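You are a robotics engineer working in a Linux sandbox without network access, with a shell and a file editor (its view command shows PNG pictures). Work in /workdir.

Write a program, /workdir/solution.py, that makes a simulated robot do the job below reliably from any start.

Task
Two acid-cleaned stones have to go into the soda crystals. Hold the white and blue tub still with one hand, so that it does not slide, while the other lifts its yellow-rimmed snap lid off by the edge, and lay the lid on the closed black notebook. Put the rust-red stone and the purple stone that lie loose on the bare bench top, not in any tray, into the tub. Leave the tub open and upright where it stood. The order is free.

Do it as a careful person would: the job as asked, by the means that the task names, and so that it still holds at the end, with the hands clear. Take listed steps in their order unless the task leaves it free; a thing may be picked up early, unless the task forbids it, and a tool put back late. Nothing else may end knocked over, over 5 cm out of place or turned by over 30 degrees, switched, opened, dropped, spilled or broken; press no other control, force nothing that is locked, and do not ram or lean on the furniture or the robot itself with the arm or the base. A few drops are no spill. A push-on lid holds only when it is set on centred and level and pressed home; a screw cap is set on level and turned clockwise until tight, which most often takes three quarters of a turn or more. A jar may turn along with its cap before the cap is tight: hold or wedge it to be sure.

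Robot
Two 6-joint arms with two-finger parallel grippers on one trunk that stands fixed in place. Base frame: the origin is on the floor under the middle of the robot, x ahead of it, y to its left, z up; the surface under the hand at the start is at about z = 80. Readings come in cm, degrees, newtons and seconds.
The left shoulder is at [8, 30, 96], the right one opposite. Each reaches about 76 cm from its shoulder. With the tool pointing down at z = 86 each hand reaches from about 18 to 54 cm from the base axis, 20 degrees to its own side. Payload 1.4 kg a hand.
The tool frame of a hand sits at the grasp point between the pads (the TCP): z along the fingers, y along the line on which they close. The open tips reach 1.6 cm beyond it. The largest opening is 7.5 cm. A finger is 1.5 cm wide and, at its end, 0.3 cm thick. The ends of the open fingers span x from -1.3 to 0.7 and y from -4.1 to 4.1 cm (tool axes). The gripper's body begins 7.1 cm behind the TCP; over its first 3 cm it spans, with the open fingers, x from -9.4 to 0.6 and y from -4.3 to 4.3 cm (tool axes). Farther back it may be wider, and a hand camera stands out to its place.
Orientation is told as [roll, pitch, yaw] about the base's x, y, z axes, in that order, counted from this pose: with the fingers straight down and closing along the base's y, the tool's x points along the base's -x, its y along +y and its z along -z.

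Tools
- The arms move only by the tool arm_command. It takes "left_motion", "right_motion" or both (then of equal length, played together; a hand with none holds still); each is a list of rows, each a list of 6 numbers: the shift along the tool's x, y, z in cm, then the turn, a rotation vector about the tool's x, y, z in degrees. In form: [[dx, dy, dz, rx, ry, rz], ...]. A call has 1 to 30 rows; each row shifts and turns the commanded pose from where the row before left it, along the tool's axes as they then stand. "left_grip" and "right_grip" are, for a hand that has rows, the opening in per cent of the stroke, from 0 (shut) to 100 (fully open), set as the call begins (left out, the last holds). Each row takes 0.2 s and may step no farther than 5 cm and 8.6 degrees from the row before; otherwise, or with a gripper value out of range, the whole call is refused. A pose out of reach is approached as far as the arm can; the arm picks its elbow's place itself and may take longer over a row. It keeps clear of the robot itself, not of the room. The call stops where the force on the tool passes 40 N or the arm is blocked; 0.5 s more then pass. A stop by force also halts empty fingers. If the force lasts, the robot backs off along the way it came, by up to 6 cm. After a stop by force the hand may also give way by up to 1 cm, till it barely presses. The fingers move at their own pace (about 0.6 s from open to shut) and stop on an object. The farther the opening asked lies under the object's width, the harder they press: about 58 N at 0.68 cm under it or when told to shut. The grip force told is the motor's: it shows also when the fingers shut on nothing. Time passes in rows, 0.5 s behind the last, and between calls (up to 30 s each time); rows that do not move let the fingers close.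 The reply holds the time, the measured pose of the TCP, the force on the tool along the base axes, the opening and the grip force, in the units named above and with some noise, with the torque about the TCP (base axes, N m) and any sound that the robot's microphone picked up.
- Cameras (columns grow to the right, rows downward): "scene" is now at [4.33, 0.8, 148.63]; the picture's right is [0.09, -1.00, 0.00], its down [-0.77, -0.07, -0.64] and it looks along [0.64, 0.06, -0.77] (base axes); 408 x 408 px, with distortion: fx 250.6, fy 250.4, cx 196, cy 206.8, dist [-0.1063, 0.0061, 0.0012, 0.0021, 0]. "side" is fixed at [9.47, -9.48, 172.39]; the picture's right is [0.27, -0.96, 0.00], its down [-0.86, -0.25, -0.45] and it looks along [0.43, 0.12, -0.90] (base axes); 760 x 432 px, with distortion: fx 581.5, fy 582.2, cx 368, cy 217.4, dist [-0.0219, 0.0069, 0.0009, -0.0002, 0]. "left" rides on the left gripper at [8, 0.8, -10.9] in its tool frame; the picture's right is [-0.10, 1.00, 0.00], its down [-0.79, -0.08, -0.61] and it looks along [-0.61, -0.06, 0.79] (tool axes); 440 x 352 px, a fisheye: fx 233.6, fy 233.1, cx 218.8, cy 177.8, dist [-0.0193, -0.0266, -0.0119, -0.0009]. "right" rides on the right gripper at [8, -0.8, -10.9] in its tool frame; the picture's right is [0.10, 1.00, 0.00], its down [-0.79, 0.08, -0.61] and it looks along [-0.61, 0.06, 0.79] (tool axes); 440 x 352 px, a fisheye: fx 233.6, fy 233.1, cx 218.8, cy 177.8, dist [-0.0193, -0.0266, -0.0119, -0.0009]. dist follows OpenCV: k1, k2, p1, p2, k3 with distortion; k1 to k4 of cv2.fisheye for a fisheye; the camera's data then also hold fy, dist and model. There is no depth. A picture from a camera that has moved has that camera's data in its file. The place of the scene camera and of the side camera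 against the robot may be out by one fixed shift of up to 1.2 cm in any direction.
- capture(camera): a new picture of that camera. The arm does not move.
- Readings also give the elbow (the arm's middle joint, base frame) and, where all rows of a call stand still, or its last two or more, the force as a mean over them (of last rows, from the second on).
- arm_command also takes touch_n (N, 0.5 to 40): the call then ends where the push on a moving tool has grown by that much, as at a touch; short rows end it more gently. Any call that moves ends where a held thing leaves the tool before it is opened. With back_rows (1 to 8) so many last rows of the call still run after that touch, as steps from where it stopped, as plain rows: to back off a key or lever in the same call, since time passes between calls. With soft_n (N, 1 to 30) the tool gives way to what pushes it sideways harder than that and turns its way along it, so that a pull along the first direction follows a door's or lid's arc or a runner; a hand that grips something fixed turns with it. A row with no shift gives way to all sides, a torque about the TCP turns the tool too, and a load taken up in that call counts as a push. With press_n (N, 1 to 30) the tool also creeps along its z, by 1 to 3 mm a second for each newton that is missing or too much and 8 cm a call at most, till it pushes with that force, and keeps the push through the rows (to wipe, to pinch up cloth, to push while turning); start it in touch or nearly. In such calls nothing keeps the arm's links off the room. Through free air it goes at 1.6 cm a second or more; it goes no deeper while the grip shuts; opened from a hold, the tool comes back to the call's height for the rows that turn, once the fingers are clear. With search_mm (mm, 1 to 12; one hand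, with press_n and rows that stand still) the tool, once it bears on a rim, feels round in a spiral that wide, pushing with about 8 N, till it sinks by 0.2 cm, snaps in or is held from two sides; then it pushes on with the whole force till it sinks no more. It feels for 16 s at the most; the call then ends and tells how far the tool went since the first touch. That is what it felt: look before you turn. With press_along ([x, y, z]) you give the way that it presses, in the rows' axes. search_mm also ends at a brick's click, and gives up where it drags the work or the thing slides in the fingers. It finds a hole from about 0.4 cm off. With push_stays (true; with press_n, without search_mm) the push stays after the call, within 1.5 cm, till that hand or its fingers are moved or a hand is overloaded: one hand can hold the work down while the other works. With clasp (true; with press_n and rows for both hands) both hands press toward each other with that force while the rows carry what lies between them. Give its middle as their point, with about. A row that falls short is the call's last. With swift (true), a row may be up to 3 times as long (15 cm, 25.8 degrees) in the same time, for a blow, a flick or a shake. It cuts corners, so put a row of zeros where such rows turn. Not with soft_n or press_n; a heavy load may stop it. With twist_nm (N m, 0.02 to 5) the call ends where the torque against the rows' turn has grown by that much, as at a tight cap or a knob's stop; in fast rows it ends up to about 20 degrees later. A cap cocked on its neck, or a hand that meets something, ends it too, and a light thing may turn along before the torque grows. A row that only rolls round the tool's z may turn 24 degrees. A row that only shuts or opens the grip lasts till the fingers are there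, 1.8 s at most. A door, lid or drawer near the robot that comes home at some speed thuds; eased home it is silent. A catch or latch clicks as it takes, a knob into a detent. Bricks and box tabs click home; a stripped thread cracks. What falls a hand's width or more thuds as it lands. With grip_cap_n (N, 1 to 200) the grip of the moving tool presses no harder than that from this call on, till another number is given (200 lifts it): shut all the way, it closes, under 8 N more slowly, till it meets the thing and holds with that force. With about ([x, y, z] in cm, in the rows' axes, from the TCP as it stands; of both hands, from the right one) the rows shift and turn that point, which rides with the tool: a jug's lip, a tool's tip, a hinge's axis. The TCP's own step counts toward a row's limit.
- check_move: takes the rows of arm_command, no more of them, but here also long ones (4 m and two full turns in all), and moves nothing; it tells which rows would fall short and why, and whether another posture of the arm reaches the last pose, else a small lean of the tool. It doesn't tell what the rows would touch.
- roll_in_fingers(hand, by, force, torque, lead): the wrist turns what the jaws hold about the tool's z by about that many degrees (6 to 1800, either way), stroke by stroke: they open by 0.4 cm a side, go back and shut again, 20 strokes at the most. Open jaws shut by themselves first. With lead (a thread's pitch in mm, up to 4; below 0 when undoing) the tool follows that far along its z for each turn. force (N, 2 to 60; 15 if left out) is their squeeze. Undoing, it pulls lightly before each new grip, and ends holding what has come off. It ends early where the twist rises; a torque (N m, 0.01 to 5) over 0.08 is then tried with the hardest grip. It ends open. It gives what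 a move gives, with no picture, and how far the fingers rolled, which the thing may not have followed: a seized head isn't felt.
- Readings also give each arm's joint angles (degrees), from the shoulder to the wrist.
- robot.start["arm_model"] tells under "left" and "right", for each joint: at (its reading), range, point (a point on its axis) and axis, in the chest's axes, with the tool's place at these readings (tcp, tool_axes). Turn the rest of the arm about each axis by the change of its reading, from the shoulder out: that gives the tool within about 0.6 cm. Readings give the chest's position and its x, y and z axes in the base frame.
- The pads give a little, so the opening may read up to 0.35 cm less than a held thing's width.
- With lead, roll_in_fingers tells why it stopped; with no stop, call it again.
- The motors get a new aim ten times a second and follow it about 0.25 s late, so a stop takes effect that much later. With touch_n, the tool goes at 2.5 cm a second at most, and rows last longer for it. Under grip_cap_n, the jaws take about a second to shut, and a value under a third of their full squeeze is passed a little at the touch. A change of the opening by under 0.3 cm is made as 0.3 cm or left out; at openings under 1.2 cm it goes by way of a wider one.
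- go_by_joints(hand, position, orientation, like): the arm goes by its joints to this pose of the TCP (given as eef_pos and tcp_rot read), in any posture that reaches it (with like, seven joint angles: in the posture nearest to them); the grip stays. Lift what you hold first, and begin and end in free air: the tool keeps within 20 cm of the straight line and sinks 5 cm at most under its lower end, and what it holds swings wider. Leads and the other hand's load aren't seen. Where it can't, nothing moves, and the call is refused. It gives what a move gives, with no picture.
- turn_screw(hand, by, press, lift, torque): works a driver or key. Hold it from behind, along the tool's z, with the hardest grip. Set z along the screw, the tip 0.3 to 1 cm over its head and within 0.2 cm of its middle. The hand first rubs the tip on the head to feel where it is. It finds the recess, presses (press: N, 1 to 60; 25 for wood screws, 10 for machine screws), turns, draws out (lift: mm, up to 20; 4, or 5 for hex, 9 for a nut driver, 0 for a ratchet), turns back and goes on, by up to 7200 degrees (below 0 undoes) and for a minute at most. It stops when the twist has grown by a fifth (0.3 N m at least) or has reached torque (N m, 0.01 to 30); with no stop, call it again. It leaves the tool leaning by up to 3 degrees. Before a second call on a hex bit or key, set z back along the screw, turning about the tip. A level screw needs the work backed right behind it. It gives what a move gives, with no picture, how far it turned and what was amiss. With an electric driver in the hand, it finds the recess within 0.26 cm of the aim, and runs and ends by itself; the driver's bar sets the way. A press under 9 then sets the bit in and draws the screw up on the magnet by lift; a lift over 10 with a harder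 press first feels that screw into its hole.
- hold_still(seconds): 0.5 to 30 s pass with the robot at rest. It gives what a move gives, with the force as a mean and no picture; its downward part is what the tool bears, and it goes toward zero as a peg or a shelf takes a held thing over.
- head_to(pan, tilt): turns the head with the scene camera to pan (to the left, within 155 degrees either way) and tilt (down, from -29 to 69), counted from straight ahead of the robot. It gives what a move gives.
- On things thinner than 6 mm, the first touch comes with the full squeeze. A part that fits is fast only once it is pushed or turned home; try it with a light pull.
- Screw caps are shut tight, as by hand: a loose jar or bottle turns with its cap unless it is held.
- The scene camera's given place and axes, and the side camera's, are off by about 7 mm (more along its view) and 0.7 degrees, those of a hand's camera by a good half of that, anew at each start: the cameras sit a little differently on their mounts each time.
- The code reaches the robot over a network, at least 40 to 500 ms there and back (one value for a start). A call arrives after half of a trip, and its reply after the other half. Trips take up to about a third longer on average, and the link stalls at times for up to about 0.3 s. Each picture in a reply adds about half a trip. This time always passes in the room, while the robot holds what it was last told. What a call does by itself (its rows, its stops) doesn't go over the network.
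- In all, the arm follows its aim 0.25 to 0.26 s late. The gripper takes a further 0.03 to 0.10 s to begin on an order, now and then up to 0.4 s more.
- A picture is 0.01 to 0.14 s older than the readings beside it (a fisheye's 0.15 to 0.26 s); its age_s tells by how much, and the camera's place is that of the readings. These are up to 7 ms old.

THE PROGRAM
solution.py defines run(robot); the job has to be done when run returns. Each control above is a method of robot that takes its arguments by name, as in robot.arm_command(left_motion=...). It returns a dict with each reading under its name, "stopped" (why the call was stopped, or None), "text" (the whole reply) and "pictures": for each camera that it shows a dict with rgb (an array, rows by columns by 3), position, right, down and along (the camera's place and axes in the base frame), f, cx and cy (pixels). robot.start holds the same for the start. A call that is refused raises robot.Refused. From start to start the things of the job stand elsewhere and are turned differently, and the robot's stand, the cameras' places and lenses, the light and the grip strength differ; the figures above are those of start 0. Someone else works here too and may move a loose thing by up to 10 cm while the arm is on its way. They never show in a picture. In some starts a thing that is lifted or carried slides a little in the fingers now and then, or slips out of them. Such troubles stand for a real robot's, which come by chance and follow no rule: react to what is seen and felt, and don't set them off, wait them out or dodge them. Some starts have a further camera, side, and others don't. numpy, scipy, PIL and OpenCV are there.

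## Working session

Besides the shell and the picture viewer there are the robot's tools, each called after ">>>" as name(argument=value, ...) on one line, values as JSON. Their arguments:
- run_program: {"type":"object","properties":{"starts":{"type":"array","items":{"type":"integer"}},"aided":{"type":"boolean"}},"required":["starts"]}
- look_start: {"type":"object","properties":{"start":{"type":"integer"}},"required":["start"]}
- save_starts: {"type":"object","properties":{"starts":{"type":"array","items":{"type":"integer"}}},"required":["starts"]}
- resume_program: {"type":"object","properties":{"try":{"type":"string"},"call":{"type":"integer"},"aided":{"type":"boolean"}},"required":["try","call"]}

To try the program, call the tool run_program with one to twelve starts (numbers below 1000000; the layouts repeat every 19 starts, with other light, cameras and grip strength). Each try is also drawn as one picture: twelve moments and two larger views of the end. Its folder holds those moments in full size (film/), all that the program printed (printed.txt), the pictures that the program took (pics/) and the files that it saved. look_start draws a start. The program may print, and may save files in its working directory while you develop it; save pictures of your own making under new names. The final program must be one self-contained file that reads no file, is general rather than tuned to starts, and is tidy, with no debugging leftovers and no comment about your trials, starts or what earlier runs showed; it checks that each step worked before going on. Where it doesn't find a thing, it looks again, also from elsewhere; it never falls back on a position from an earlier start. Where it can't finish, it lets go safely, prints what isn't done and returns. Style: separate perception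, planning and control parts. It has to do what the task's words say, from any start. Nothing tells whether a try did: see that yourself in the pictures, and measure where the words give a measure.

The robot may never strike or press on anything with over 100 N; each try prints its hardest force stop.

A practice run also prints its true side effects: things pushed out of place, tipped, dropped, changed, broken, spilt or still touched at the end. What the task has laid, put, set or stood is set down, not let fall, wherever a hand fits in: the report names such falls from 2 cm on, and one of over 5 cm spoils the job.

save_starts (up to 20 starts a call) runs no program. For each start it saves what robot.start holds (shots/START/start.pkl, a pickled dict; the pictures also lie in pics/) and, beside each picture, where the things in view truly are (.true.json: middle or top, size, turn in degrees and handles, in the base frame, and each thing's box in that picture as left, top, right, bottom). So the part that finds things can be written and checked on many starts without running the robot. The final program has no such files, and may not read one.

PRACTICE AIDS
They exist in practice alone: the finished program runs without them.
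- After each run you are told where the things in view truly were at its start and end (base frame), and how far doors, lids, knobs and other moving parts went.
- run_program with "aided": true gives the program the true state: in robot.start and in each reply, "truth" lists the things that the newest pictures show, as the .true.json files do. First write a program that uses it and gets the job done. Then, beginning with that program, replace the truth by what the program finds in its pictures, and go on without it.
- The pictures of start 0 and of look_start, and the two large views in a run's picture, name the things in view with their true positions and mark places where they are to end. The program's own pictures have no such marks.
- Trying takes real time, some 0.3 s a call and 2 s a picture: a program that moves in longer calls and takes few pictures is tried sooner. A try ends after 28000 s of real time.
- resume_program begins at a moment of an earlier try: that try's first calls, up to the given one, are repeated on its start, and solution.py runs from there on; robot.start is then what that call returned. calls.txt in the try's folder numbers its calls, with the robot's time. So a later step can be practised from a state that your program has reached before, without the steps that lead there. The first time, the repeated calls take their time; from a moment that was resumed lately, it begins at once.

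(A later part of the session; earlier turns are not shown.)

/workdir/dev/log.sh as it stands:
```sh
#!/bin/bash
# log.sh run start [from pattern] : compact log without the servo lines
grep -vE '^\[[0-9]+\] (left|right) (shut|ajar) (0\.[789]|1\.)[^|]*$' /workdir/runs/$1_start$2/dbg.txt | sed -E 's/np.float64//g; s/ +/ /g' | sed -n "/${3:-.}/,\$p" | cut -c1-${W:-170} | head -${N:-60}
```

>>> run_program(starts=[116,135,146,134,139,137,149,144,133,141,142,138], aided=true)

```text
start 116: the program ran to its end; ended at 302 s after 197 calls; force stops 0; side effects: none; picture: runs/049_start116/film.png
truly, at the start (base frame, cm): soda crystals tub middle [42.9, -0.4, 85.4], turned 160.0 degrees; field-found jasper middle [56.8, -21.0, 81.4], turned -24.0 degrees; field-found fluorite middle [57.6, 2.6, 81.4], turned 76.0 degrees; notebook middle [47.0, 30.0, 80.6], turned -90.0 degrees; red agate geode middle [66.5, 30.5, 81.9], turned -90.0 degrees; green stilbite note middle [66.2, 23.4, 80.8], its own corners [[64.0, 26.4, 80.8], [63.9, 20.6, 80.8], [69.1, 21.7, 80.8], [68.8, 25.5, 80.8]], 100% lying open; dark blue dyed geode half middle [66.1, 39.9, 81.7], turned -90.0 degrees; narrow geode half middle [67.6, 33.2, 81.7], turned -90.0 degrees; peach stilbite on basalt middle [66.8, 23.2, 82.0], turned -90.0 degrees; lid middle [42.9, -0.4, 90.6], turned 160.0 degrees; pink geodes note middle [67.5, 40.3, 80.8], its own corners [[64.6, 42.6, 80.8], [65.4, 37.7, 80.8], [69.7, 37.7, 80.8], [70.5, 42.6, 80.8]], 100% lying open; steel pin magnet middle [69.0, -24.0, 81.3], turned -90.0 degrees; nail brush middle [66.0, -46.0, 81.7], turned -80.0 degrees; green bismuth note middle [67.4, 17.0, 80.8], its own corners [[65.1, 19.3, 80.9], [64.6,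 15.1, 80.8], [69.8, 14.3, 80.8], [69.6, 19.8, 80.8]], 100% lying open; teal dyed geode half middle [68.7, 42.2, 81.7], turned -90.0 degrees; bismuth crystal middle [67.2, 15.6, 81.6], turned -90.0 degrees
truly, at the end (base frame, cm): soda crystals tub middle [43.4, -0.2, 85.4], turned 162.0 degrees; field-found jasper middle [43.4, 0.5, 82.9], turned 17.0 degrees; field-found fluorite middle [43.2, -2.5, 83.1], turned 27.0 degrees; lid middle [46.7, 29.6, 81.8], turned -178.0 degrees; notebook middle [46.9, 30.0, 80.6], turned -90.0 degrees; dark blue dyed geode half middle [66.1, 39.9, 81.7], turned -90.0 degrees; red agate geode middle [66.5, 30.5, 81.9], turned -90.0 degrees; narrow geode half middle [67.6, 33.2, 81.7], turned -90.0 degrees; teal dyed geode half middle [68.7, 42.2, 81.7], turned -90.0 degrees; pink geodes note middle [67.5, 40.3, 80.8], its own corners [[64.6, 42.6, 80.8], [65.4, 37.7, 80.8], [69.7, 37.7, 80.8], [70.5, 42.6, 80.8]], 100% lying open; nail brush middle [66.0, -46.0, 81.7], turned -80.0 degrees; round desert rose middle [65.5, 51.0, 82.7], turned -90.0 degrees; small grey geode half middle [70.4, 36.9, 81.6], turned -90.0 degrees; peach stilbite on basalt middle [66.8, 23.2, 82.0], turned -90.0 degrees; green stilbite note middle [66.2, 23.4, 80.8], its own corners [[64.0, 26.4, 80.8], [63.9, 20.6, 80.8], [69.1, 21.7, 80.8], [68.8, 25.5, 80.8]], 100% lying open; wide pink geode half middle [72.2, 33.1, 82.2], turned -90.0 degrees
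Done.

start 135: the program ran to its end; ended at 252 s after 190 calls; force stops 0; side effects: none; picture: runs/049_start135/film.png
truly, at the start (base frame, cm): soda crystals tub middle [42.9, -0.4, 85.4], turned 160.0 degrees; field-found jasper middle [56.8, -21.0, 81.4], turned -24.0 degrees; field-found fluorite middle [57.6, 2.6, 81.4], turned 76.0 degrees; notebook middle [47.0, 30.0, 80.6], turned -90.0 degrees; red agate geode middle [66.5, 30.5, 81.9], turned -90.0 degrees; green stilbite note middle [66.2, 23.4, 80.8], its own corners [[64.0, 26.4, 80.8], [63.9, 20.6, 80.8], [69.1, 21.7, 80.8], [68.8, 25.5, 80.8]], 100% lying open; dark blue dyed geode half middle [66.1, 39.9, 81.7], turned -90.0 degrees; narrow geode half middle [67.6, 33.2, 81.7], turned -90.0 degrees; peach stilbite on basalt middle [66.8, 23.2, 82.0], turned -90.0 degrees; lid middle [42.9, -0.4, 90.6], turned 160.0 degrees; pink geodes note middle [67.5, 40.3, 80.8], its own corners [[64.6, 42.6, 80.8], [65.4, 37.7, 80.8], [69.7, 37.7, 80.8], [70.5, 42.6, 80.8]], 100% lying open; steel pin magnet middle [69.0, -24.0, 81.3], turned -90.0 degrees; small bismuth bar middle [65.3, 14.9, 81.2], turned -90.0 degrees; nail brush middle [66.0, -46.0, 81.7], turned -80.0 degrees; green bismuth note middle [67.4, 17.0, 80.8], its own corners [[65.1, 19.3, 80.9], [64.6, 15.1, 80.8], [69.8, 14.3, 80.8], [69.6, 19.8, 80.8]], 100% lying open; teal dyed geode half middle [68.7, 42.2, 81.7], turned -90.0 degrees
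truly, at the end (base frame, cm): soda crystals tub middle [43.2, -0.4, 85.4], turned 161.0 degrees; field-found jasper middle [42.8, 0.1, 82.8], turned 10.0 degrees; field-found fluorite middle [44.4, -2.4, 83.1], turned 40.0 degrees; lid middle [46.6, 29.6, 81.8], turned -176.0 degrees; notebook middle [47.0, 30.0, 80.6], turned -90.0 degrees; dark blue dyed geode half middle [66.1, 39.9, 81.7], turned -90.0 degrees; red agate geode middle [66.5, 30.5, 81.9], turned -90.0 degrees; narrow geode half middle [67.6, 33.2, 81.7], turned -90.0 degrees; nail brush middle [66.0, -46.0, 81.7], turned -80.0 degrees; teal dyed geode half middle [68.7, 42.2, 81.7], turned -90.0 degrees; pink geodes note middle [67.5, 40.3, 80.8], its own corners [[64.6, 42.6, 80.8], [65.4, 37.7, 80.8], [69.7, 37.7, 80.8], [70.5, 42.6, 80.8]], 100% lying open; round desert rose middle [65.5, 51.0, 82.7], turned -90.0 degrees; small grey geode half middle [70.4, 36.9, 81.6], turned -90.0 degrees; peach stilbite on basalt middle [66.8, 23.2, 82.0], turned -90.0 degrees; green stilbite note middle [66.2, 23.4, 80.8], its own corners [[64.0, 26.4, 80.8], [63.9, 20.6, 80.8], [69.1, 21.7, 80.8], [68.8, 25.5, 80.8]], 100% lying open; wide pink geode half middle [72.2, 33.1, 82.2], turned -90.0 degrees
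Done.

start 146: the program ran to its end; ended at 296 s after 189 calls; force stops 0; side effects: none; picture: runs/049_start146/film.png
truly, at the start (base frame, cm): soda crystals tub middle [46.9, -0.1, 85.4], turned -171.0 degrees; field-found jasper middle [58.6, -0.6, 81.4], turned 86.0 degrees; field-found fluorite middle [67.3, -2.0, 81.4], turned -122.0 degrees; notebook middle [52.0, 35.0, 80.6], turned -90.0 degrees; microfibre cloth middle [53.1, -55.1, 80.3], its own corners [[36.5, -38.1, 80.3], [36.3, -70.5, 80.4], [68.6, -71.3, 80.3], [68.8, -39.0, 80.5]], 100% lying open; lid middle [46.9, -0.1, 90.6], turned -171.0 degrees; green stilbite note middle [71.2, 28.4, 80.8], its own corners [[69.0, 31.4, 80.8], [68.9, 25.6, 80.8], [74.1, 26.7, 80.8], [73.8, 30.5, 80.8]], 100% lying open; peach stilbite on basalt middle [71.8, 28.2, 82.0], turned -90.0 degrees; red agate geode middle [71.5, 35.5, 81.9], turned -90.0 degrees; small bismuth bar middle [70.3, 19.9, 81.2], turned -90.0 degrees; nail brush middle [71.0, -41.0, 81.7], turned -80.0 degrees; green bismuth note middle [72.4, 22.0, 80.8], its own corners [[70.1, 24.3, 80.9], [69.6, 20.1, 80.8], [74.8, 19.3, 80.8], [74.6, 24.8, 80.8]], 100% lying open; narrow geode half middle [72.6, 38.2, 81.7], turned -90.0 degrees; bismuth crystal middle [72.2, 20.6, 81.6], turned -90.0 degrees; dark blue dyed geode half middle [71.1, 44.9, 81.7], turned -90.0 degrees; big amethyst cluster middle [71.2, 12.7, 82.9], turned -90.0 degrees
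truly, at the end (base frame, cm): soda crystals tub middle [47.0, 0.2, 85.4], turned -166.0 degrees; field-found jasper middle [49.8, 0.8, 83.3], turned 88.0 degrees; field-found fluorite middle [47.1, 0.2, 82.7], turned -113.0 degrees; lid middle [51.3, 34.1, 81.8], turned -147.0 degrees; notebook middle [51.9, 35.0, 80.6], turned -90.0 degrees; microfibre cloth middle [53.1, -55.1, 80.3], its own corners [[36.5, -38.1, 80.3], [36.3, -70.5, 80.4], [68.6, -71.3, 80.3], [68.8, -39.0, 80.5]], 100% lying open; nail brush middle [71.0, -41.0, 81.7], turned -80.0 degrees; red agate geode middle [71.5, 35.5, 81.9], turned -90.0 degrees; dark blue dyed geode half middle [71.1, 44.9, 81.7], turned -90.0 degrees; narrow geode half middle [72.6, 38.2, 81.7], turned -90.0 degrees; peach stilbite on basalt middle [71.8, 28.2, 82.0], turned -90.0 degrees; green stilbite note middle [71.2, 28.4, 80.8], its own corners [[69.0, 31.4, 80.8], [68.9, 25.6, 80.8], [74.1, 26.7, 80.8], [73.8, 30.5, 80.8]], 100% lying open; pink geodes note middle [72.5, 45.3, 80.8], its own corners [[69.6, 47.6, 80.8], [70.4, 42.7, 80.8], [74.7, 42.7, 80.8], [75.5, 47.6, 80.8]], 100% lying open; teal dyed geode half middle [73.7, 47.2, 81.7], turned -90.0 degrees; small bismuth bar middle [70.3, 19.9, 81.2], turned -90.0 degrees; small grey geode half middle [75.4, 41.9, 81.6], turned -90.0 degrees
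Done.

start 134: the program ran to its end; ended at 352 s after 233 calls; force stops 0; side effects: none; picture: runs/049_start134/film.png
truly, at the start (base frame, cm): soda crystals tub middle [63.1, 11.7, 85.4], turned 165.0 degrees; field-found jasper middle [53.4, -0.3, 81.4], turned -44.0 degrees; field-found fluorite middle [66.5, -15.5, 81.4], turned -166.0 degrees; notebook middle [57.0, 40.0, 80.6], turned -90.0 degrees; microfibre cloth middle [58.1, -50.1, 80.3], its own corners [[41.5, -33.1, 80.3], [41.3, -65.5, 80.4], [73.6, -66.3, 80.3], [73.8, -34.0, 80.5]], 100% lying open; lid middle [63.1, 11.7, 90.6], turned 165.0 degrees; small bismuth bar middle [75.3, 24.9, 81.2], turned -90.0 degrees; nail brush middle [76.0, -36.0, 81.7], turned -80.0 degrees; green stilbite note middle [76.2, 33.4, 80.8], its own corners [[74.0, 36.4, 80.8], [73.9, 30.6, 80.8], [79.1, 31.7, 80.8], [78.8, 35.5, 80.8]], 100% lying open; peach stilbite on basalt middle [76.8, 33.2, 82.0], turned -90.0 degrees; green bismuth note middle [77.4, 27.0, 80.8], its own corners [[75.1, 29.3, 80.9], [74.6, 25.1, 80.8], [79.8, 24.3, 80.8], [79.6, 29.8, 80.8]], 100% lying open; bismuth crystal middle [77.2, 25.6, 81.6], turned -90.0 degrees; big amethyst cluster middle [76.2, 17.7, 82.9], turned -90.0 degrees; red agate geode middle [76.5, 40.5, 81.9], turned -90.0 degrees; narrow geode half middle [77.6, 43.2, 81.7], turned -90.0 degrees; alabaster slab middle [80.9, 27.0, 81.4], turned -90.0 degrees
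truly, at the end (base frame, cm): soda crystals tub middle [63.5, 11.3, 85.4], turned 166.0 degrees; field-found jasper middle [65.3, 10.2, 82.8], turned -35.0 degrees; field-found fluorite middle [64.0, 14.4, 82.8], turned 163.0 degrees; lid middle [56.8, 39.4, 81.8], turned -167.0 degrees; notebook middle [57.0, 40.0, 80.6], turned -90.0 degrees; microfibre cloth middle [58.1, -50.1, 80.3], its own corners [[41.5, -33.1, 80.3], [41.3, -65.5, 80.4], [73.6, -66.3, 80.3], [73.8, -34.0, 80.5]], 100% lying open; peach stilbite on basalt middle [76.8, 33.2, 82.0], turned -90.0 degrees; red agate geode middle [76.5, 40.5, 81.9], turned -90.0 degrees; nail brush middle [76.0, -36.0, 81.7], turned -80.0 degrees; green stilbite note middle [76.2, 33.4, 80.8], its own corners [[74.0, 36.4, 80.8], [73.9, 30.6, 80.8], [79.1, 31.7, 80.8], [78.8, 35.5, 80.8]], 100% lying open; small bismuth bar middle [75.3, 24.9, 81.2], turned -90.0 degrees; narrow geode half middle [77.6, 43.2, 81.7], turned -90.0 degrees
Done.

start 139: the program ran to its end; ended at 297 s after 230 calls; force stops 0; side effects: none; picture: runs/049_start139/film.png
truly, at the start (base frame, cm): soda crystals tub middle [64.0, 15.7, 85.4], turned 73.0 degrees; field-found jasper middle [58.4, 1.6, 81.4], turned 88.0 degrees; field-found fluorite middle [68.9, -12.8, 81.4], turned 9.0 degrees; notebook middle [57.0, 35.0, 80.6], turned -90.0 degrees; lid middle [64.0, 15.7, 90.6], turned 73.0 degrees; microfibre cloth middle [58.1, -55.1, 80.3], its own corners [[41.5, -38.1, 80.3], [41.3, -70.5, 80.4], [73.6, -71.3, 80.3], [73.8, -39.0, 80.5]], 100% lying open; green stilbite note middle [76.2, 28.4, 80.8], its own corners [[74.0, 31.4, 80.8], [73.9, 25.6, 80.8], [79.1, 26.7, 80.8], [78.8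, 30.5, 80.8]], 100% lying open; small bismuth bar middle [75.3, 19.9, 81.2], turned -90.0 degrees; peach stilbite on basalt middle [76.8, 28.2, 82.0], turned -90.0 degrees; red agate geode middle [76.5, 35.5, 81.9], turned -90.0 degrees; nail brush middle [76.0, -41.0, 81.7], turned -80.0 degrees; green bismuth note middle [77.4, 22.0, 80.8], its own corners [[75.1, 24.3, 80.9], [74.6, 20.1, 80.8], [79.8, 19.3, 80.8], [79.6, 24.8, 80.8]], 100% lying open; narrow geode half middle [77.6, 38.2, 81.7], turned -90.0 degrees; bismuth crystal middle [77.2, 20.6, 81.6], turned -90.0 degrees; dark blue dyed geode half middle [76.1, 44.9, 81.7], turned -90.0 degrees; big amethyst cluster middle [76.2, 12.7, 82.9], turned -90.0 degrees
truly, at the end (base frame, cm): soda crystals tub middle [64.8, 15.4, 85.4], turned 74.0 degrees; field-found jasper middle [66.1, 14.4, 82.7], turned 137.0 degrees; field-found fluorite middle [66.2, 17.6, 83.2], turned -12.0 degrees; lid middle [57.1, 34.6, 81.8], turned 94.0 degrees; notebook middle [56.9, 35.1, 80.6], turned -90.0 degrees; microfibre cloth middle [58.1, -55.1, 80.3], its own corners [[41.5, -38.1, 80.3], [41.3, -70.5, 80.4], [73.6, -71.3, 80.3], [73.8, -39.0, 80.5]], 100% lying open; red agate geode middle [76.5, 35.5, 81.9], turned -90.0 degrees; dark blue dyed geode half middle [76.1, 44.9, 81.7], turned -90.0 degrees; narrow geode half middle [77.6, 38.2, 81.7], turned -90.0 degrees; peach stilbite on basalt middle [76.8, 28.2, 82.0], turned -90.0 degrees; green stilbite note middle [76.2, 28.4, 80.8], its own corners [[74.0, 31.4, 80.8], [73.9, 25.6, 80.8], [79.1, 26.7, 80.8], [78.8, 30.5, 80.8]], 100% lying open; pink geodes note middle [77.5, 45.3, 80.8], its own corners [[74.6, 47.6, 80.8], [75.4, 42.7, 80.8], [79.7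, 42.7, 80.8], [80.5, 47.6, 80.8]], 100% lying open; small bismuth bar middle [75.3, 19.9, 81.2], turned -90.0 degrees; nail brush middle [76.0, -41.0, 81.7], turned -80.0 degrees; teal dyed geode half middle [78.7, 47.2, 81.7], turned -90.0 degrees
Done.

start 137: the program ran to its end; ended at 302 s after 253 calls; force stops 0; side effects: none; picture: runs/049_start137/film.png
truly, at the start (base frame, cm): soda crystals tub middle [53.0, 16.8, 85.4], turned -8.0 degrees; field-found jasper middle [43.3, -9.4, 81.4], turned 131.0 degrees; field-found fluorite middle [64.4, -7.5, 81.4], turned -88.0 degrees; notebook middle [47.0, 35.0, 80.6], turned -90.0 degrees; lid middle [53.0, 16.8, 90.6], turned -8.0 degrees; microfibre cloth middle [48.1, -55.1, 80.3], its own corners [[31.5, -38.1, 80.3], [31.3, -70.5, 80.4], [63.6, -71.3, 80.3], [63.8, -39.0, 80.5]], 100% lying open; green stilbite note middle [66.2, 28.4, 80.8], its own corners [[64.0, 31.4, 80.8], [63.9, 25.6, 80.8], [69.1, 26.7, 80.8], [68.8, 30.5, 80.8]], 100% lying open; peach stilbite on basalt middle [66.8, 28.2, 82.0], turned -90.0 degrees; red agate geode middle [66.5, 35.5, 81.9], turned -90.0 degrees; small bismuth bar middle [65.3, 19.9, 81.2], turned -90.0 degrees; nail brush middle [66.0, -41.0, 81.7], turned -80.0 degrees; green bismuth note middle [67.4, 22.0, 80.8], its own corners [[65.1, 24.3, 80.9], [64.6, 20.1, 80.8], [69.8, 19.3, 80.8], [69.6, 24.8, 80.8]], 100% lying open; narrow geode half middle [67.6, 38.2, 81.7], turned -90.0 degrees; bismuth crystal middle [67.2, 20.6, 81.6], turned -90.0 degrees; dark blue dyed geode half middle [66.1, 44.9, 81.7], turned -90.0 degrees; steel pin magnet middle [69.0, -19.0, 81.3], turned -90.0 degrees
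truly, at the end (base frame, cm): soda crystals tub middle [52.2, 16.9, 85.4], turned -12.0 degrees; field-found jasper middle [53.0, 16.5, 82.8], turned 166.0 degrees; field-found fluorite middle [53.4, 19.8, 83.1], turned -1.0 degrees; lid middle [46.7, 34.4, 81.8], turned 18.0 degrees; notebook middle [47.0, 35.0, 80.6], turned -90.0 degrees; nail brush middle [66.0, -41.0, 81.7], turned -80.0 degrees; microfibre cloth middle [48.1, -55.1, 80.3], its own corners [[31.5, -38.1, 80.3], [31.3, -70.5, 80.4], [63.6, -71.3, 80.3], [63.8, -39.0, 80.5]], 100% lying open; red agate geode middle [66.5, 35.5, 81.9], turned -90.0 degrees; narrow geode half middle [67.6, 38.2, 81.7], turned -90.0 degrees; dark blue dyed geode half middle [66.1, 44.9, 81.7], turned -90.0 degrees; peach stilbite on basalt middle [66.8, 28.2, 82.0], turned -90.0 degrees; green stilbite note middle [66.2, 28.4, 80.8], its own corners [[64.0, 31.4, 80.8], [63.9, 25.6, 80.8], [69.1, 26.7, 80.8], [68.8, 30.5, 80.8]], 100% lying open; pink geodes note middle [67.5, 45.3, 80.8], its own corners [[64.6, 47.6, 80.8], [65.4, 42.7, 80.8], [69.7, 42.7, 80.8], [70.5, 47.6, 80.8]], 100% lying open; teal dyed geode half middle [68.7, 47.2, 81.7], turned -90.0 degrees; small grey geode half middle [70.4, 41.9, 81.6], turned -90.0 degrees; wide pink geode half middle [72.2, 38.1, 82.2], turned -90.0 degrees
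Done.

start 149: the program ran to its end; ended at 311 s after 179 calls; force stops 0; side effects: none; picture: runs/049_start149/film.png
truly, at the start (base frame, cm): soda crystals tub middle [43.9, 0.2, 85.4], turned 39.0 degrees; field-found jasper middle [48.9, -12.2, 81.4], turned -157.0 degrees; field-found fluorite middle [62.3, -3.4, 81.4], turned 168.0 degrees; notebook middle [47.0, 30.0, 80.6], turned -90.0 degrees; red agate geode middle [66.5, 30.5, 81.9], turned -90.0 degrees; dark blue dyed geode half middle [66.1, 39.9, 81.7], turned -90.0 degrees; green stilbite note middle [66.2, 23.4, 80.8], its own corners [[64.0, 26.4, 80.8], [63.9, 20.6, 80.8], [69.1, 21.7, 80.8], [68.8, 25.5, 80.8]], 100% lying open; narrow geode half middle [67.6, 33.2, 81.7], turned -90.0 degrees; peach stilbite on basalt middle [66.8, 23.2, 82.0], turned -90.0 degrees; pink geodes note middle [67.5, 40.3, 80.8], its own corners [[64.6, 42.6, 80.8], [65.4, 37.7, 80.8], [69.7, 37.7, 80.8], [70.5, 42.6, 80.8]], 100% lying open; lid middle [43.9, 0.2, 90.6], turned 39.0 degrees; small bismuth bar middle [65.3, 14.9, 81.2], turned -90.0 degrees; steel pin magnet middle [69.0, -24.0, 81.3], turned -90.0 degrees; nail brush middle [66.0, -46.0, 81.7], turned -80.0 degrees; green bismuth note middle [67.4, 17.0, 80.8], its own corners [[65.1, 19.3, 80.9], [64.6, 15.1, 80.8], [69.8, 14.3, 80.8], [69.6, 19.8, 80.8]], 100% lying open; teal dyed geode half middle [68.7, 42.2, 81.7], turned -90.0 degrees
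truly, at the end (base frame, cm): soda crystals tub middle [44.9, 0.1, 85.4], turned 36.0 degrees; field-found jasper middle [46.5, 1.0, 82.8], turned -146.0 degrees; field-found fluorite middle [45.2, 3.4, 83.4], turned -171.0 degrees; lid middle [47.0, 29.5, 81.8], turned 59.0 degrees; notebook middle [46.9, 30.1, 80.6], turned -90.0 degrees; nail brush middle [66.0, -46.0, 81.7], turned -80.0 degrees; dark blue dyed geode half middle [66.1, 39.9, 81.7], turned -90.0 degrees; red agate geode middle [66.5, 30.5, 81.9], turned -90.0 degrees; narrow geode half middle [67.6, 33.2, 81.7], turned -90.0 degrees; steel pin magnet middle [69.0, -24.0, 81.3], turned -90.0 degrees; teal dyed geode half middle [68.7, 42.2, 81.7], turned -90.0 degrees; pink geodes note middle [67.5, 40.3, 80.8], its own corners [[64.6, 42.6, 80.8], [65.4, 37.7, 80.8], [69.7, 37.7, 80.8], [70.5, 42.6, 80.8]], 100% lying open; round desert rose middle [65.5, 51.0, 82.7], turned -90.0 degrees; microfibre cloth middle [48.1, -60.1, 80.3], its own corners [[31.5, -43.1, 80.3], [31.3, -75.5, 80.4], [63.6, -76.3, 80.3], [63.8, -44.0, 80.5]], 100% lying open; small grey geode half middle [70.4, 36.9, 81.6], turned -90.0 degrees; peach stilbite on basalt middle [66.8, 23.2, 82.0], turned -90.0 degrees
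Done.

start 144: the program ran to its end; ended at 243 s after 181 calls; force stops 0; side effects: none; picture: runs/049_start144/film.png
truly, at the start (base frame, cm): soda crystals tub middle [43.7, 12.3, 85.4], turned 16.0 degrees; field-found jasper middle [48.4, -4.9, 81.4], turned 146.0 degrees; field-found fluorite middle [61.6, 9.1, 81.4], turned 29.0 degrees; notebook middle [52.0, 40.0, 80.6], turned -90.0 degrees; lid middle [43.7, 12.3, 90.6], turned 16.0 degrees; microfibre cloth middle [53.1, -50.1, 80.3], its own corners [[36.5, -33.1, 80.3], [36.3, -65.5, 80.4], [68.6, -66.3, 80.3], [68.8, -34.0, 80.5]], 100% lying open; nail brush middle [71.0, -36.0, 81.7], turned -80.0 degrees; big amethyst cluster middle [71.2, 17.7, 82.9], turned -90.0 degrees; long dark amethyst middle [75.5, 20.9, 82.4], turned -90.0 degrees; blue agate slice middle [76.4, 36.5, 81.1], turned -90.0 degrees; steel pin magnet middle [74.0, -14.0, 81.3], turned -90.0 degrees; pale amethyst middle [75.9, 15.9, 82.9], turned -90.0 degrees; white magnesite slab middle [78.3, 27.5, 81.5], turned -90.0 degrees; wide pink geode half middle [77.2, 43.1, 82.2], turned -90.0 degrees; green agate note middle [78.9, 36.6, 81.0], its own corners [[75.8, 38.4, 80.8], [76.6, 34.2, 80.8], [80.3, 32.8, 80.8], [81.1, 39.1, 81.9]], 100% lying open; small dark amethyst middle [78.3, 15.1, 81.8], turned -90.0 degrees
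truly, at the end (base frame, cm): soda crystals tub middle [43.9, 11.5, 85.4], turned 12.0 degrees; field-found jasper middle [44.5, 10.7, 82.9], turned 163.0 degrees; field-found fluorite middle [42.6, 14.5, 82.7], turned 43.0 degrees; lid middle [51.7, 39.4, 81.8], turned 34.0 degrees; notebook middle [52.0, 40.0, 80.6], turned -90.0 degrees; microfibre cloth middle [53.1, -50.1, 80.3], its own corners [[36.5, -33.1, 80.3], [36.3, -65.5, 80.4], [68.6, -66.3, 80.3], [68.8, -34.0, 80.5]], 100% lying open; nail brush middle [71.0, -36.0, 81.7], turned -80.0 degrees; big amethyst cluster middle [71.2, 17.7, 82.9], turned -90.0 degrees; wide pink geode half middle [77.2, 43.1, 82.2], turned -90.0 degrees; blue agate slice middle [76.4, 36.5, 81.1], turned -90.0 degrees
Done.

start 133: the program ran to its end; ended at 269 s after 185 calls; force stops 0; side effects: none; picture: runs/049_start133/film.png
truly, at the start (base frame, cm): soda crystals tub middle [44.2, 16.5, 85.4], turned 25.0 degrees; field-found jasper middle [51.2, 4.4, 81.4], turned -169.0 degrees; field-found fluorite middle [54.9, -4.7, 81.4], turned 132.0 degrees; lid middle [44.2, 16.5, 90.6], turned 25.0 degrees; notebook middle [47.0, 40.0, 80.6], turned -90.0 degrees; microfibre cloth middle [48.1, -50.1, 80.3], its own corners [[31.5, -33.1, 80.3], [31.3, -65.5, 80.4], [63.6, -66.3, 80.3], [63.8, -34.0, 80.5]], 100% lying open; small bismuth bar middle [65.3, 24.9, 81.2], turned -90.0 degrees; nail brush middle [66.0, -36.0, 81.7], turned -80.0 degrees; green stilbite note middle [66.2, 33.4, 80.8], its own corners [[64.0, 36.4, 80.8], [63.9, 30.6, 80.8], [69.1, 31.7, 80.8], [68.8, 35.5, 80.8]], 100% lying open; peach stilbite on basalt middle [66.8, 33.2, 82.0], turned -90.0 degrees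; green bismuth note middle [67.4, 27.0, 80.8], its own corners [[65.1, 29.3, 80.9], [64.6, 25.1, 80.8], [69.8, 24.3, 80.8], [69.6, 29.8, 80.8]], 100% lying open; bismuth crystal middle [67.2, 25.6, 81.6], turned -90.0 degrees; red agate geode middle [66.5, 40.5, 81.9], turned -90.0 degrees; big amethyst cluster middle [66.2, 17.7, 82.9], turned -90.0 degrees; narrow geode half middle [67.6, 43.2, 81.7], turned -90.0 degrees; alabaster slab middle [70.9, 27.0, 81.4], turned -90.0 degrees
truly, at the end (base frame, cm): soda crystals tub middle [44.6, 16.3, 85.4], turned 28.0 degrees; field-found jasper middle [44.9, 15.7, 82.8], turned 144.0 degrees; field-found fluorite middle [47.3, 17.3, 83.3], turned -166.0 degrees; lid middle [46.5, 39.4, 81.8], turned 50.0 degrees; notebook middle [46.9, 40.1, 80.6], turned -90.0 degrees; microfibre cloth middle [48.1, -50.1, 80.3], its own corners [[31.5, -33.1, 80.3], [31.3, -65.5, 80.4], [63.6, -66.3, 80.3], [63.8, -34.0, 80.5]], 100% lying open; nail brush middle [66.0, -36.0, 81.7], turned -80.0 degrees; peach stilbite on basalt middle [66.8, 33.2, 82.0], turned -90.0 degrees; red agate geode middle [66.5, 40.5, 81.9], turned -90.0 degrees; green stilbite note middle [66.2, 33.4, 80.8], its own corners [[64.0, 36.4, 80.8], [63.9, 30.6, 80.8], [69.1, 31.7, 80.8], [68.8, 35.5, 80.8]], 100% lying open; narrow geode half middle [67.6, 43.2, 81.7], turned -90.0 degrees; small bismuth bar middle [65.3, 24.9, 81.2], turned -90.0 degrees; bismuth crystal middle [67.2, 25.6, 81.6], turned -90.0 degrees; dark blue dyed geode half middle [66.1, 49.9, 81.7], turned -90.0 degrees; green bismuth note middle [67.4, 27.0, 80.8], its own corners [[65.1, 29.3, 80.9], [64.6, 25.1, 80.8], [69.8, 24.3, 80.8], [69.6, 29.8, 80.8]], 100% lying open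; wide pink geode half middle [72.2, 43.1, 82.2], turned -90.0 degrees
Done.

start 141: the program ran to its end; ended at 237 s after 176 calls; force stops 0; side effects: none; picture: runs/049_start141/film.png
truly, at the start (base frame, cm): soda crystals tub middle [49.1, 3.1, 85.4], turned -16.0 degrees; field-found jasper middle [47.5, -15.0, 81.4], turned 105.0 degrees; field-found fluorite middle [68.7, -11.7, 81.4], turned 174.0 degrees; notebook middle [52.0, 35.0, 80.6], turned -90.0 degrees; lid middle [49.1, 3.1, 90.6], turned -16.0 degrees; microfibre cloth middle [53.1, -55.1, 80.3], its own corners [[36.5, -38.1, 80.3], [36.3, -70.5, 80.4], [68.6, -71.3, 80.3], [68.8, -39.0, 80.5]], 100% lying open; green stilbite note middle [71.2, 28.4, 80.8], its own corners [[69.0, 31.4, 80.8], [68.9, 25.6, 80.8], [74.1, 26.7, 80.8], [73.8, 30.5, 80.8]], 100% lying open; peach stilbite on basalt middle [71.8, 28.2, 82.0], turned -90.0 degrees; red agate geode middle [71.5, 35.5, 81.9], turned -90.0 degrees; nail brush middle [71.0, -41.0, 81.7], turned -80.0 degrees; green bismuth note middle [72.4, 22.0, 80.8], its own corners [[70.1, 24.3, 80.9], [69.6, 20.1, 80.8], [74.8, 19.3, 80.8], [74.6, 24.8, 80.8]], 100% lying open; narrow geode half middle [72.6, 38.2, 81.7], turned -90.0 degrees; bismuth crystal middle [72.2, 20.6, 81.6], turned -90.0 degrees; dark blue dyed geode half middle [71.1, 44.9, 81.7], turned -90.0 degrees; big amethyst cluster middle [71.2, 12.7, 82.9], turned -90.0 degrees; steel pin magnet middle [74.0, -19.0, 81.3], turned -90.0 degrees
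truly, at the end (base frame, cm): soda crystals tub middle [49.2, 2.7, 85.4], turned -16.0 degrees; field-found jasper middle [49.4, 3.0, 82.7], turned 117.0 degrees; field-found fluorite middle [52.1, 4.6, 83.0], turned 121.0 degrees; lid middle [51.9, 34.3, 81.8], turned 6.0 degrees; notebook middle [52.0, 35.0, 80.6], turned -90.0 degrees; microfibre cloth middle [53.1, -55.1, 80.3], its own corners [[36.5, -38.1, 80.3], [36.3, -70.5, 80.4], [68.6, -71.3, 80.3], [68.8, -39.0, 80.5]], 100% lying open; nail brush middle [71.0, -41.0, 81.7], turned -80.0 degrees; red agate geode middle [71.5, 35.5, 81.9], turned -90.0 degrees; dark blue dyed geode half middle [71.1, 44.9, 81.7], turned -90.0 degrees; narrow geode half middle [72.6, 38.2, 81.7], turned -90.0 degrees; peach stilbite on basalt middle [71.8, 28.2, 82.0], turned -90.0 degrees; green stilbite note middle [71.2, 28.4, 80.8], its own corners [[69.0, 31.4, 80.8], [68.9, 25.6, 80.8], [74.1, 26.7, 80.8], [73.8, 30.5, 80.8]], 100% lying open; pink geodes note middle [72.5, 45.3, 80.8], its own corners [[69.6, 47.6, 80.8], [70.4, 42.7, 80.8], [74.7, 42.7, 80.8], [75.5, 47.6, 80.8]], 100% lying open; teal dyed geode half middle [73.7, 47.2, 81.7], turned -90.0 degrees; small grey geode half middle [75.4, 41.9, 81.6], turned -90.0 degrees; wide pink geode half middle [77.2, 38.1, 82.2], turned -90.0 degrees
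Done.

start 142: the program ran to its end; ended at 157 s after 126 calls; force stops 0; side effects: none; picture: runs/049_start142/film.png
truly, at the start (base frame, cm): soda crystals tub middle [45.1, 21.9, 85.4], turned 98.0 degrees; field-found jasper middle [54.9, 7.0, 81.4], turned 76.0 degrees; field-found fluorite middle [62.6, -11.4, 81.4], turned 26.0 degrees; lid middle [45.1, 21.9, 90.6], turned 98.0 degrees; notebook middle [52.0, 40.0, 80.6], turned -90.0 degrees; microfibre cloth middle [53.1, -50.1, 80.3], its own corners [[36.5, -33.1, 80.3], [36.3, -65.5, 80.4], [68.6, -66.3, 80.3], [68.8, -34.0, 80.5]], 100% lying open; nail brush middle [71.0, -36.0, 81.7], turned -80.0 degrees; steel pin magnet middle [74.0, -14.0, 81.3], turned -90.0 degrees; green stilbite note middle [71.2, 33.4, 80.8], its own corners [[69.0, 36.4, 80.8], [68.9, 30.6, 80.8], [74.1, 31.7, 80.8], [73.8, 35.5, 80.8]], 100% lying open; peach stilbite on basalt middle [71.8, 33.2, 82.0], turned -90.0 degrees; green bismuth note middle [72.4, 27.0, 80.8], its own corners [[70.1, 29.3, 80.9], [69.6, 25.1, 80.8], [74.8, 24.3, 80.8], [74.6, 29.8, 80.8]], 100% lying open; bismuth crystal middle [72.2, 25.6, 81.6], turned -90.0 degrees; red agate geode middle [71.5, 40.5, 81.9], turned -90.0 degrees; big amethyst cluster middle [71.2, 17.7, 82.9], turned -90.0 degrees; narrow geode half middle [72.6, 43.2, 81.7], turned -90.0 degrees; porcelain streak plate middle [74.0, -2.0, 80.3], turned -90.0 degrees
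truly, at the end (base frame, cm): soda crystals tub middle [45.5, 21.5, 85.4], turned 99.0 degrees; field-found jasper middle [54.9, 7.0, 81.4], turned 76.0 degrees; field-found fluorite middle [62.6, -11.4, 81.4], turned 26.0 degrees; lid middle [46.5, 37.2, 81.8], turned -97.0 degrees; notebook middle [52.0, 40.0, 80.6], turned -90.0 degrees; microfibre cloth middle [53.1, -50.1, 80.3], its own corners [[36.5, -33.1, 80.3], [36.3, -65.5, 80.4], [68.6, -66.3, 80.3], [68.8, -34.0, 80.5]], 100% lying open; nail brush middle [71.0, -36.0, 81.7], turned -80.0 degrees; peach stilbite on basalt middle [71.8, 33.2, 82.0], turned -90.0 degrees; red agate geode middle [71.5, 40.5, 81.9], turned -90.0 degrees; green stilbite note middle [71.2, 33.4, 80.8], its own corners [[69.0, 36.4, 80.8], [68.9, 30.6, 80.8], [74.1, 31.7, 80.8], [73.8, 35.5, 80.8]], 100% lying open; narrow geode half middle [72.6, 43.2, 81.7], turned -90.0 degrees; dark blue dyed geode half middle [71.1, 49.9, 81.7], turned -90.0 degrees; bismuth crystal middle [72.2, 25.6, 81.6], turned -90.0 degrees; green bismuth note middle [72.4, 27.0, 80.8], its own corners [[70.1, 29.3, 80.9], [69.6, 25.1, 80.8], [74.8, 24.3, 80.8], [74.6, 29.8, 80.8]], 100% lying open; big amethyst cluster middle [71.2, 17.7, 82.9], turned -90.0 degrees; pink geodes note middle [72.5, 50.3, 80.8], its own corners [[69.6, 52.6, 80.8], [70.4, 47.7, 80.8], [74.7, 47.7, 80.8], [75.5, 52.6, 80.8]], 100% lying open
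Looking again, as the left arm stopped in row 6 (left hand): the held thing left the tool; the commanded pose is now the measured one.
Looking again, as the left hand has lost the lid.
Looking again, as the notebook isn't seen.
Looking again, as the notebook isn't seen.
Looking again, as the notebook isn't seen.
Looking again, as the notebook isn't seen.
Looking again, as the notebook isn't seen.
Looking again, as the notebook isn't seen.
Looking again, as the notebook isn't seen.
Looking again, as the notebook isn't seen.
Not done: the lid isn't on the notebook; the rust-red stone isn't in the tub; the purple stone isn't in the tub.

start 138: the program ran to its end; ended at 303 s after 194 calls; force stops 0; side effects: none; picture: runs/049_start138/film.png
truly, at the start (base frame, cm): soda crystals tub middle [50.1, 11.1, 85.4], turned 61.0 degrees; field-found jasper middle [56.7, -3.5, 81.4], turned 47.0 degrees; field-found fluorite middle [64.0, -15.4, 81.4], turned 74.0 degrees; notebook middle [52.0, 35.0, 80.6], turned -90.0 degrees; lid middle [50.1, 11.1, 90.6], turned 61.0 degrees; microfibre cloth middle [53.1, -55.1, 80.3], its own corners [[36.5, -38.1, 80.3], [36.3, -70.5, 80.4], [68.6, -71.3, 80.3], [68.8, -39.0, 80.5]], 100% lying open; green stilbite note middle [71.2, 28.4, 80.8], its own corners [[69.0, 31.4, 80.8], [68.9, 25.6, 80.8], [74.1, 26.7, 80.8], [73.8, 30.5, 80.8]], 100% lying open; peach stilbite on basalt middle [71.8, 28.2, 82.0], turned -90.0 degrees; red agate geode middle [71.5, 35.5, 81.9], turned -90.0 degrees; nail brush middle [71.0, -41.0, 81.7], turned -80.0 degrees; green bismuth note middle [72.4, 22.0, 80.8], its own corners [[70.1, 24.3, 80.9], [69.6, 20.1, 80.8], [74.8, 19.3, 80.8], [74.6, 24.8, 80.8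]], 100% lying open; narrow geode half middle [72.6, 38.2, 81.7], turned -90.0 degrees; bismuth crystal middle [72.2, 20.6, 81.6], turned -90.0 degrees; dark blue dyed geode half middle [71.1, 44.9, 81.7], turned -90.0 degrees; big amethyst cluster middle [71.2, 12.7, 82.9], turned -90.0 degrees; steel pin magnet middle [74.0, -19.0, 81.3], turned -90.0 degrees
truly, at the end (base frame, cm): soda crystals tub middle [50.3, 10.7, 85.4], turned 58.0 degrees; field-found jasper middle [52.1, 10.0, 83.0], turned 53.0 degrees; field-found fluorite middle [50.8, 14.0, 82.9], turned -121.0 degrees; lid middle [51.7, 34.3, 81.8], turned 76.0 degrees; notebook middle [51.9, 35.1, 80.6], turned -90.0 degrees; microfibre cloth middle [53.1, -55.1, 80.3], its own corners [[36.5, -38.1, 80.3], [36.3, -70.5, 80.4], [68.6, -71.3, 80.3], [68.8, -39.0, 80.5]], 100% lying open; nail brush middle [71.0, -41.0, 81.7], turned -80.0 degrees; red agate geode middle [71.5, 35.5, 81.9], turned -90.0 degrees; dark blue dyed geode half middle [71.1, 44.9, 81.7], turned -90.0 degrees; narrow geode half middle [72.6, 38.2, 81.7], turned -90.0 degrees; peach stilbite on basalt middle [71.8, 28.2, 82.0], turned -90.0 degrees; green stilbite note middle [71.2, 28.4, 80.8], its own corners [[69.0, 31.4, 80.8], [68.9, 25.6, 80.8], [74.1, 26.7, 80.8], [73.8, 30.5, 80.8]], 100% lying open; pink geodes note middle [72.5, 45.3, 80.8], its own corners [[69.6, 47.6, 80.8], [70.4, 42.7, 80.8], [74.7, 42.7, 80.8], [75.5, 47.6, 80.8]], 100% lying open; teal dyed geode half middle [73.7, 47.2, 81.7], turned -90.0 degrees; small grey geode half middle [75.4, 41.9, 81.6], turned -90.0 degrees; wide pink geode half middle [77.2, 38.1, 82.2], turned -90.0 degrees
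Done.
```

```bash
cd /workdir && ls runs/049_start142 | head -50 && W=200 N=80 dev/log.sh 049 142; wc -l src/*.py
```

```text
calls.txt
cap000.pkl
cap001.pkl
cap002.pkl
cap003.pkl
cap004.pkl
cap005.pkl
cap006.pkl
cap007.pkl
cap008.pkl
cap009.pkl
cap010.pkl
cap011.pkl
cap012.pkl
cap013.pkl
cap014.pkl
cap015.pkl
cap016.pkl
cap017.pkl
cap018.pkl
cap019.pkl
cap020.pkl
cap021.pkl
cap022.pkl
cap023.pkl
cap024.pkl
cap025.pkl
cap026.pkl
cap027.pkl
cap028.pkl
cap029.pkl
cap030.pkl
cap031.pkl
cap032.pkl
cap033.pkl
cap034.pkl
cap035.pkl
cap036.pkl
cap037.pkl
cap038.pkl
cap039.pkl
cap040.pkl
cap041.pkl
cap042.pkl
cap043.pkl
dbg.txt
film
film.png
pics
printed.txt
[0] camera error left [0.1 0.04 0.61] | T[45.1 21.9 85.4]/0 L[45.1 21.9 90.6]/0 J[54.9 7.0 81.4]/0 F[62.6 -11.4 81.4]/0 N[52.0 40.0 80.6]/0
[1] camera error right [ 0.05 0.08 -0.24] 
[2] scene 0.98 foot [45.32 20.35] nb [51.75 37.5 ] lid None purp [ 62.58 -13.16] 0.99 rust [54.96 5.47] 0.98 
[4] OpeningPlan(brace=Brace(azimuth=92, dip=24), thumb=Thumb(phi=92, dip=8), pinch=Pinch(phi=116, dip=8)) 
[11] force 21 
[12] left shut 0.97 foot [45.46 20.98 79.8 ] tilt [3.63 1.1 ] tcp [-0.44 7.15 9.03] | T[45.1 21.8 85.4]/1 L[45.1 21.8 90.7]/1
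[12] thumb w0.1 phi93 gap-0.04 h8.83 lean6.8 [ 0. 7. -1.] [ -0. -11. 0.] 
[13] left shut 0.95 foot [45.31 20.75 79.82] tilt [3.47 0.96] tcp [-0.36 7.17 9.04] | L[45.0 21.8 90.7]/1
[13] thumb w0.07 phi92 gap-0.03 h8.87 lean6.9 [ 1. 14. -1.] [ 0. -18. 2.] 
[13] pried heard: pop 1.45 | T[45.0 21.7 85.4]/0 L[44.9 21.7 90.8]/1
[14] left ajar 0.95 foot [45.48 21.29 79.77] tilt [3.99 1.4 ] tcp [0.22 9.5 9.83] | T[45.2 21.8 85.4]/0 L[45.2 21.8 90.7]/0
[17] pinched 0.84 | T[45.4 21.6 85.5]/1 L[45.4 21.4 90.9]/2
[18] right ajar 0.86 foot [44.78 23.57 82.23] tilt [-3.86 -3.98] tcp [ 0.17 -6.05 8.13] | T[45.5 21.5 85.4]/0 L[45.5 21.2 93.9]/3
[19] lifted 0.84 | L[44.3 23.7 96.6]/3
[19] STOP stopped in row 6 (left hand): the held thing left the tool; the commanded pose is now the | L[46.5 37.2 81.8]/180
[19] TROUBLE the left arm stopped in row 6 (left hand): the held thing left the tool; the commanded pose is now the measured one 
[19] TROUBLE the left hand has lost the lid 
[20] missed the notebook isn't seen 
[21] missed the notebook isn't seen 
[22] missed the notebook isn't seen 
[22] TROUBLE the notebook isn't seen 
[23] missed the notebook isn't seen 
[24] missed the notebook isn't seen 
[25] missed the notebook isn't seen 
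[25] TROUBLE the notebook isn't seen 
[26] missed the notebook isn't seen 
[27] missed the notebook isn't seen 
[28] missed the notebook isn't seen 
[28] TROUBLE the notebook isn't seen 
[29] missed the notebook isn't seen 
[30] missed the notebook isn't seen 
[31] missed the notebook isn't seen 
[31] TROUBLE the notebook isn't seen 
[32] missed the notebook isn't seen 
[33] missed the notebook isn't seen 
[34] missed the notebook isn't seen 
[34] TROUBLE the notebook isn't seen 
[35] missed the notebook isn't seen 
[36] missed the notebook isn't seen 
[37] missed the notebook isn't seen 
[37] TROUBLE the notebook isn't seen 
[38] missed the notebook isn't seen 
[39] missed the notebook isn't seen 
[40] missed the notebook isn't seen 
[40] TROUBLE the notebook isn't seen 
[41] missed the notebook isn't seen 
[42] missed the notebook isn't seen 
[43] missed the notebook isn't seen 
[43] TROUBLE the notebook isn't seen 
  112 src/a_geometry.py
   49 src/b_view.py
  278 src/c_bench.py
  194 src/d_tub.py
  116 src/f_kin.py
  257 src/g_plan.py
  205 src/h_control.py
  358 src/j_job.py
 1569 total
```

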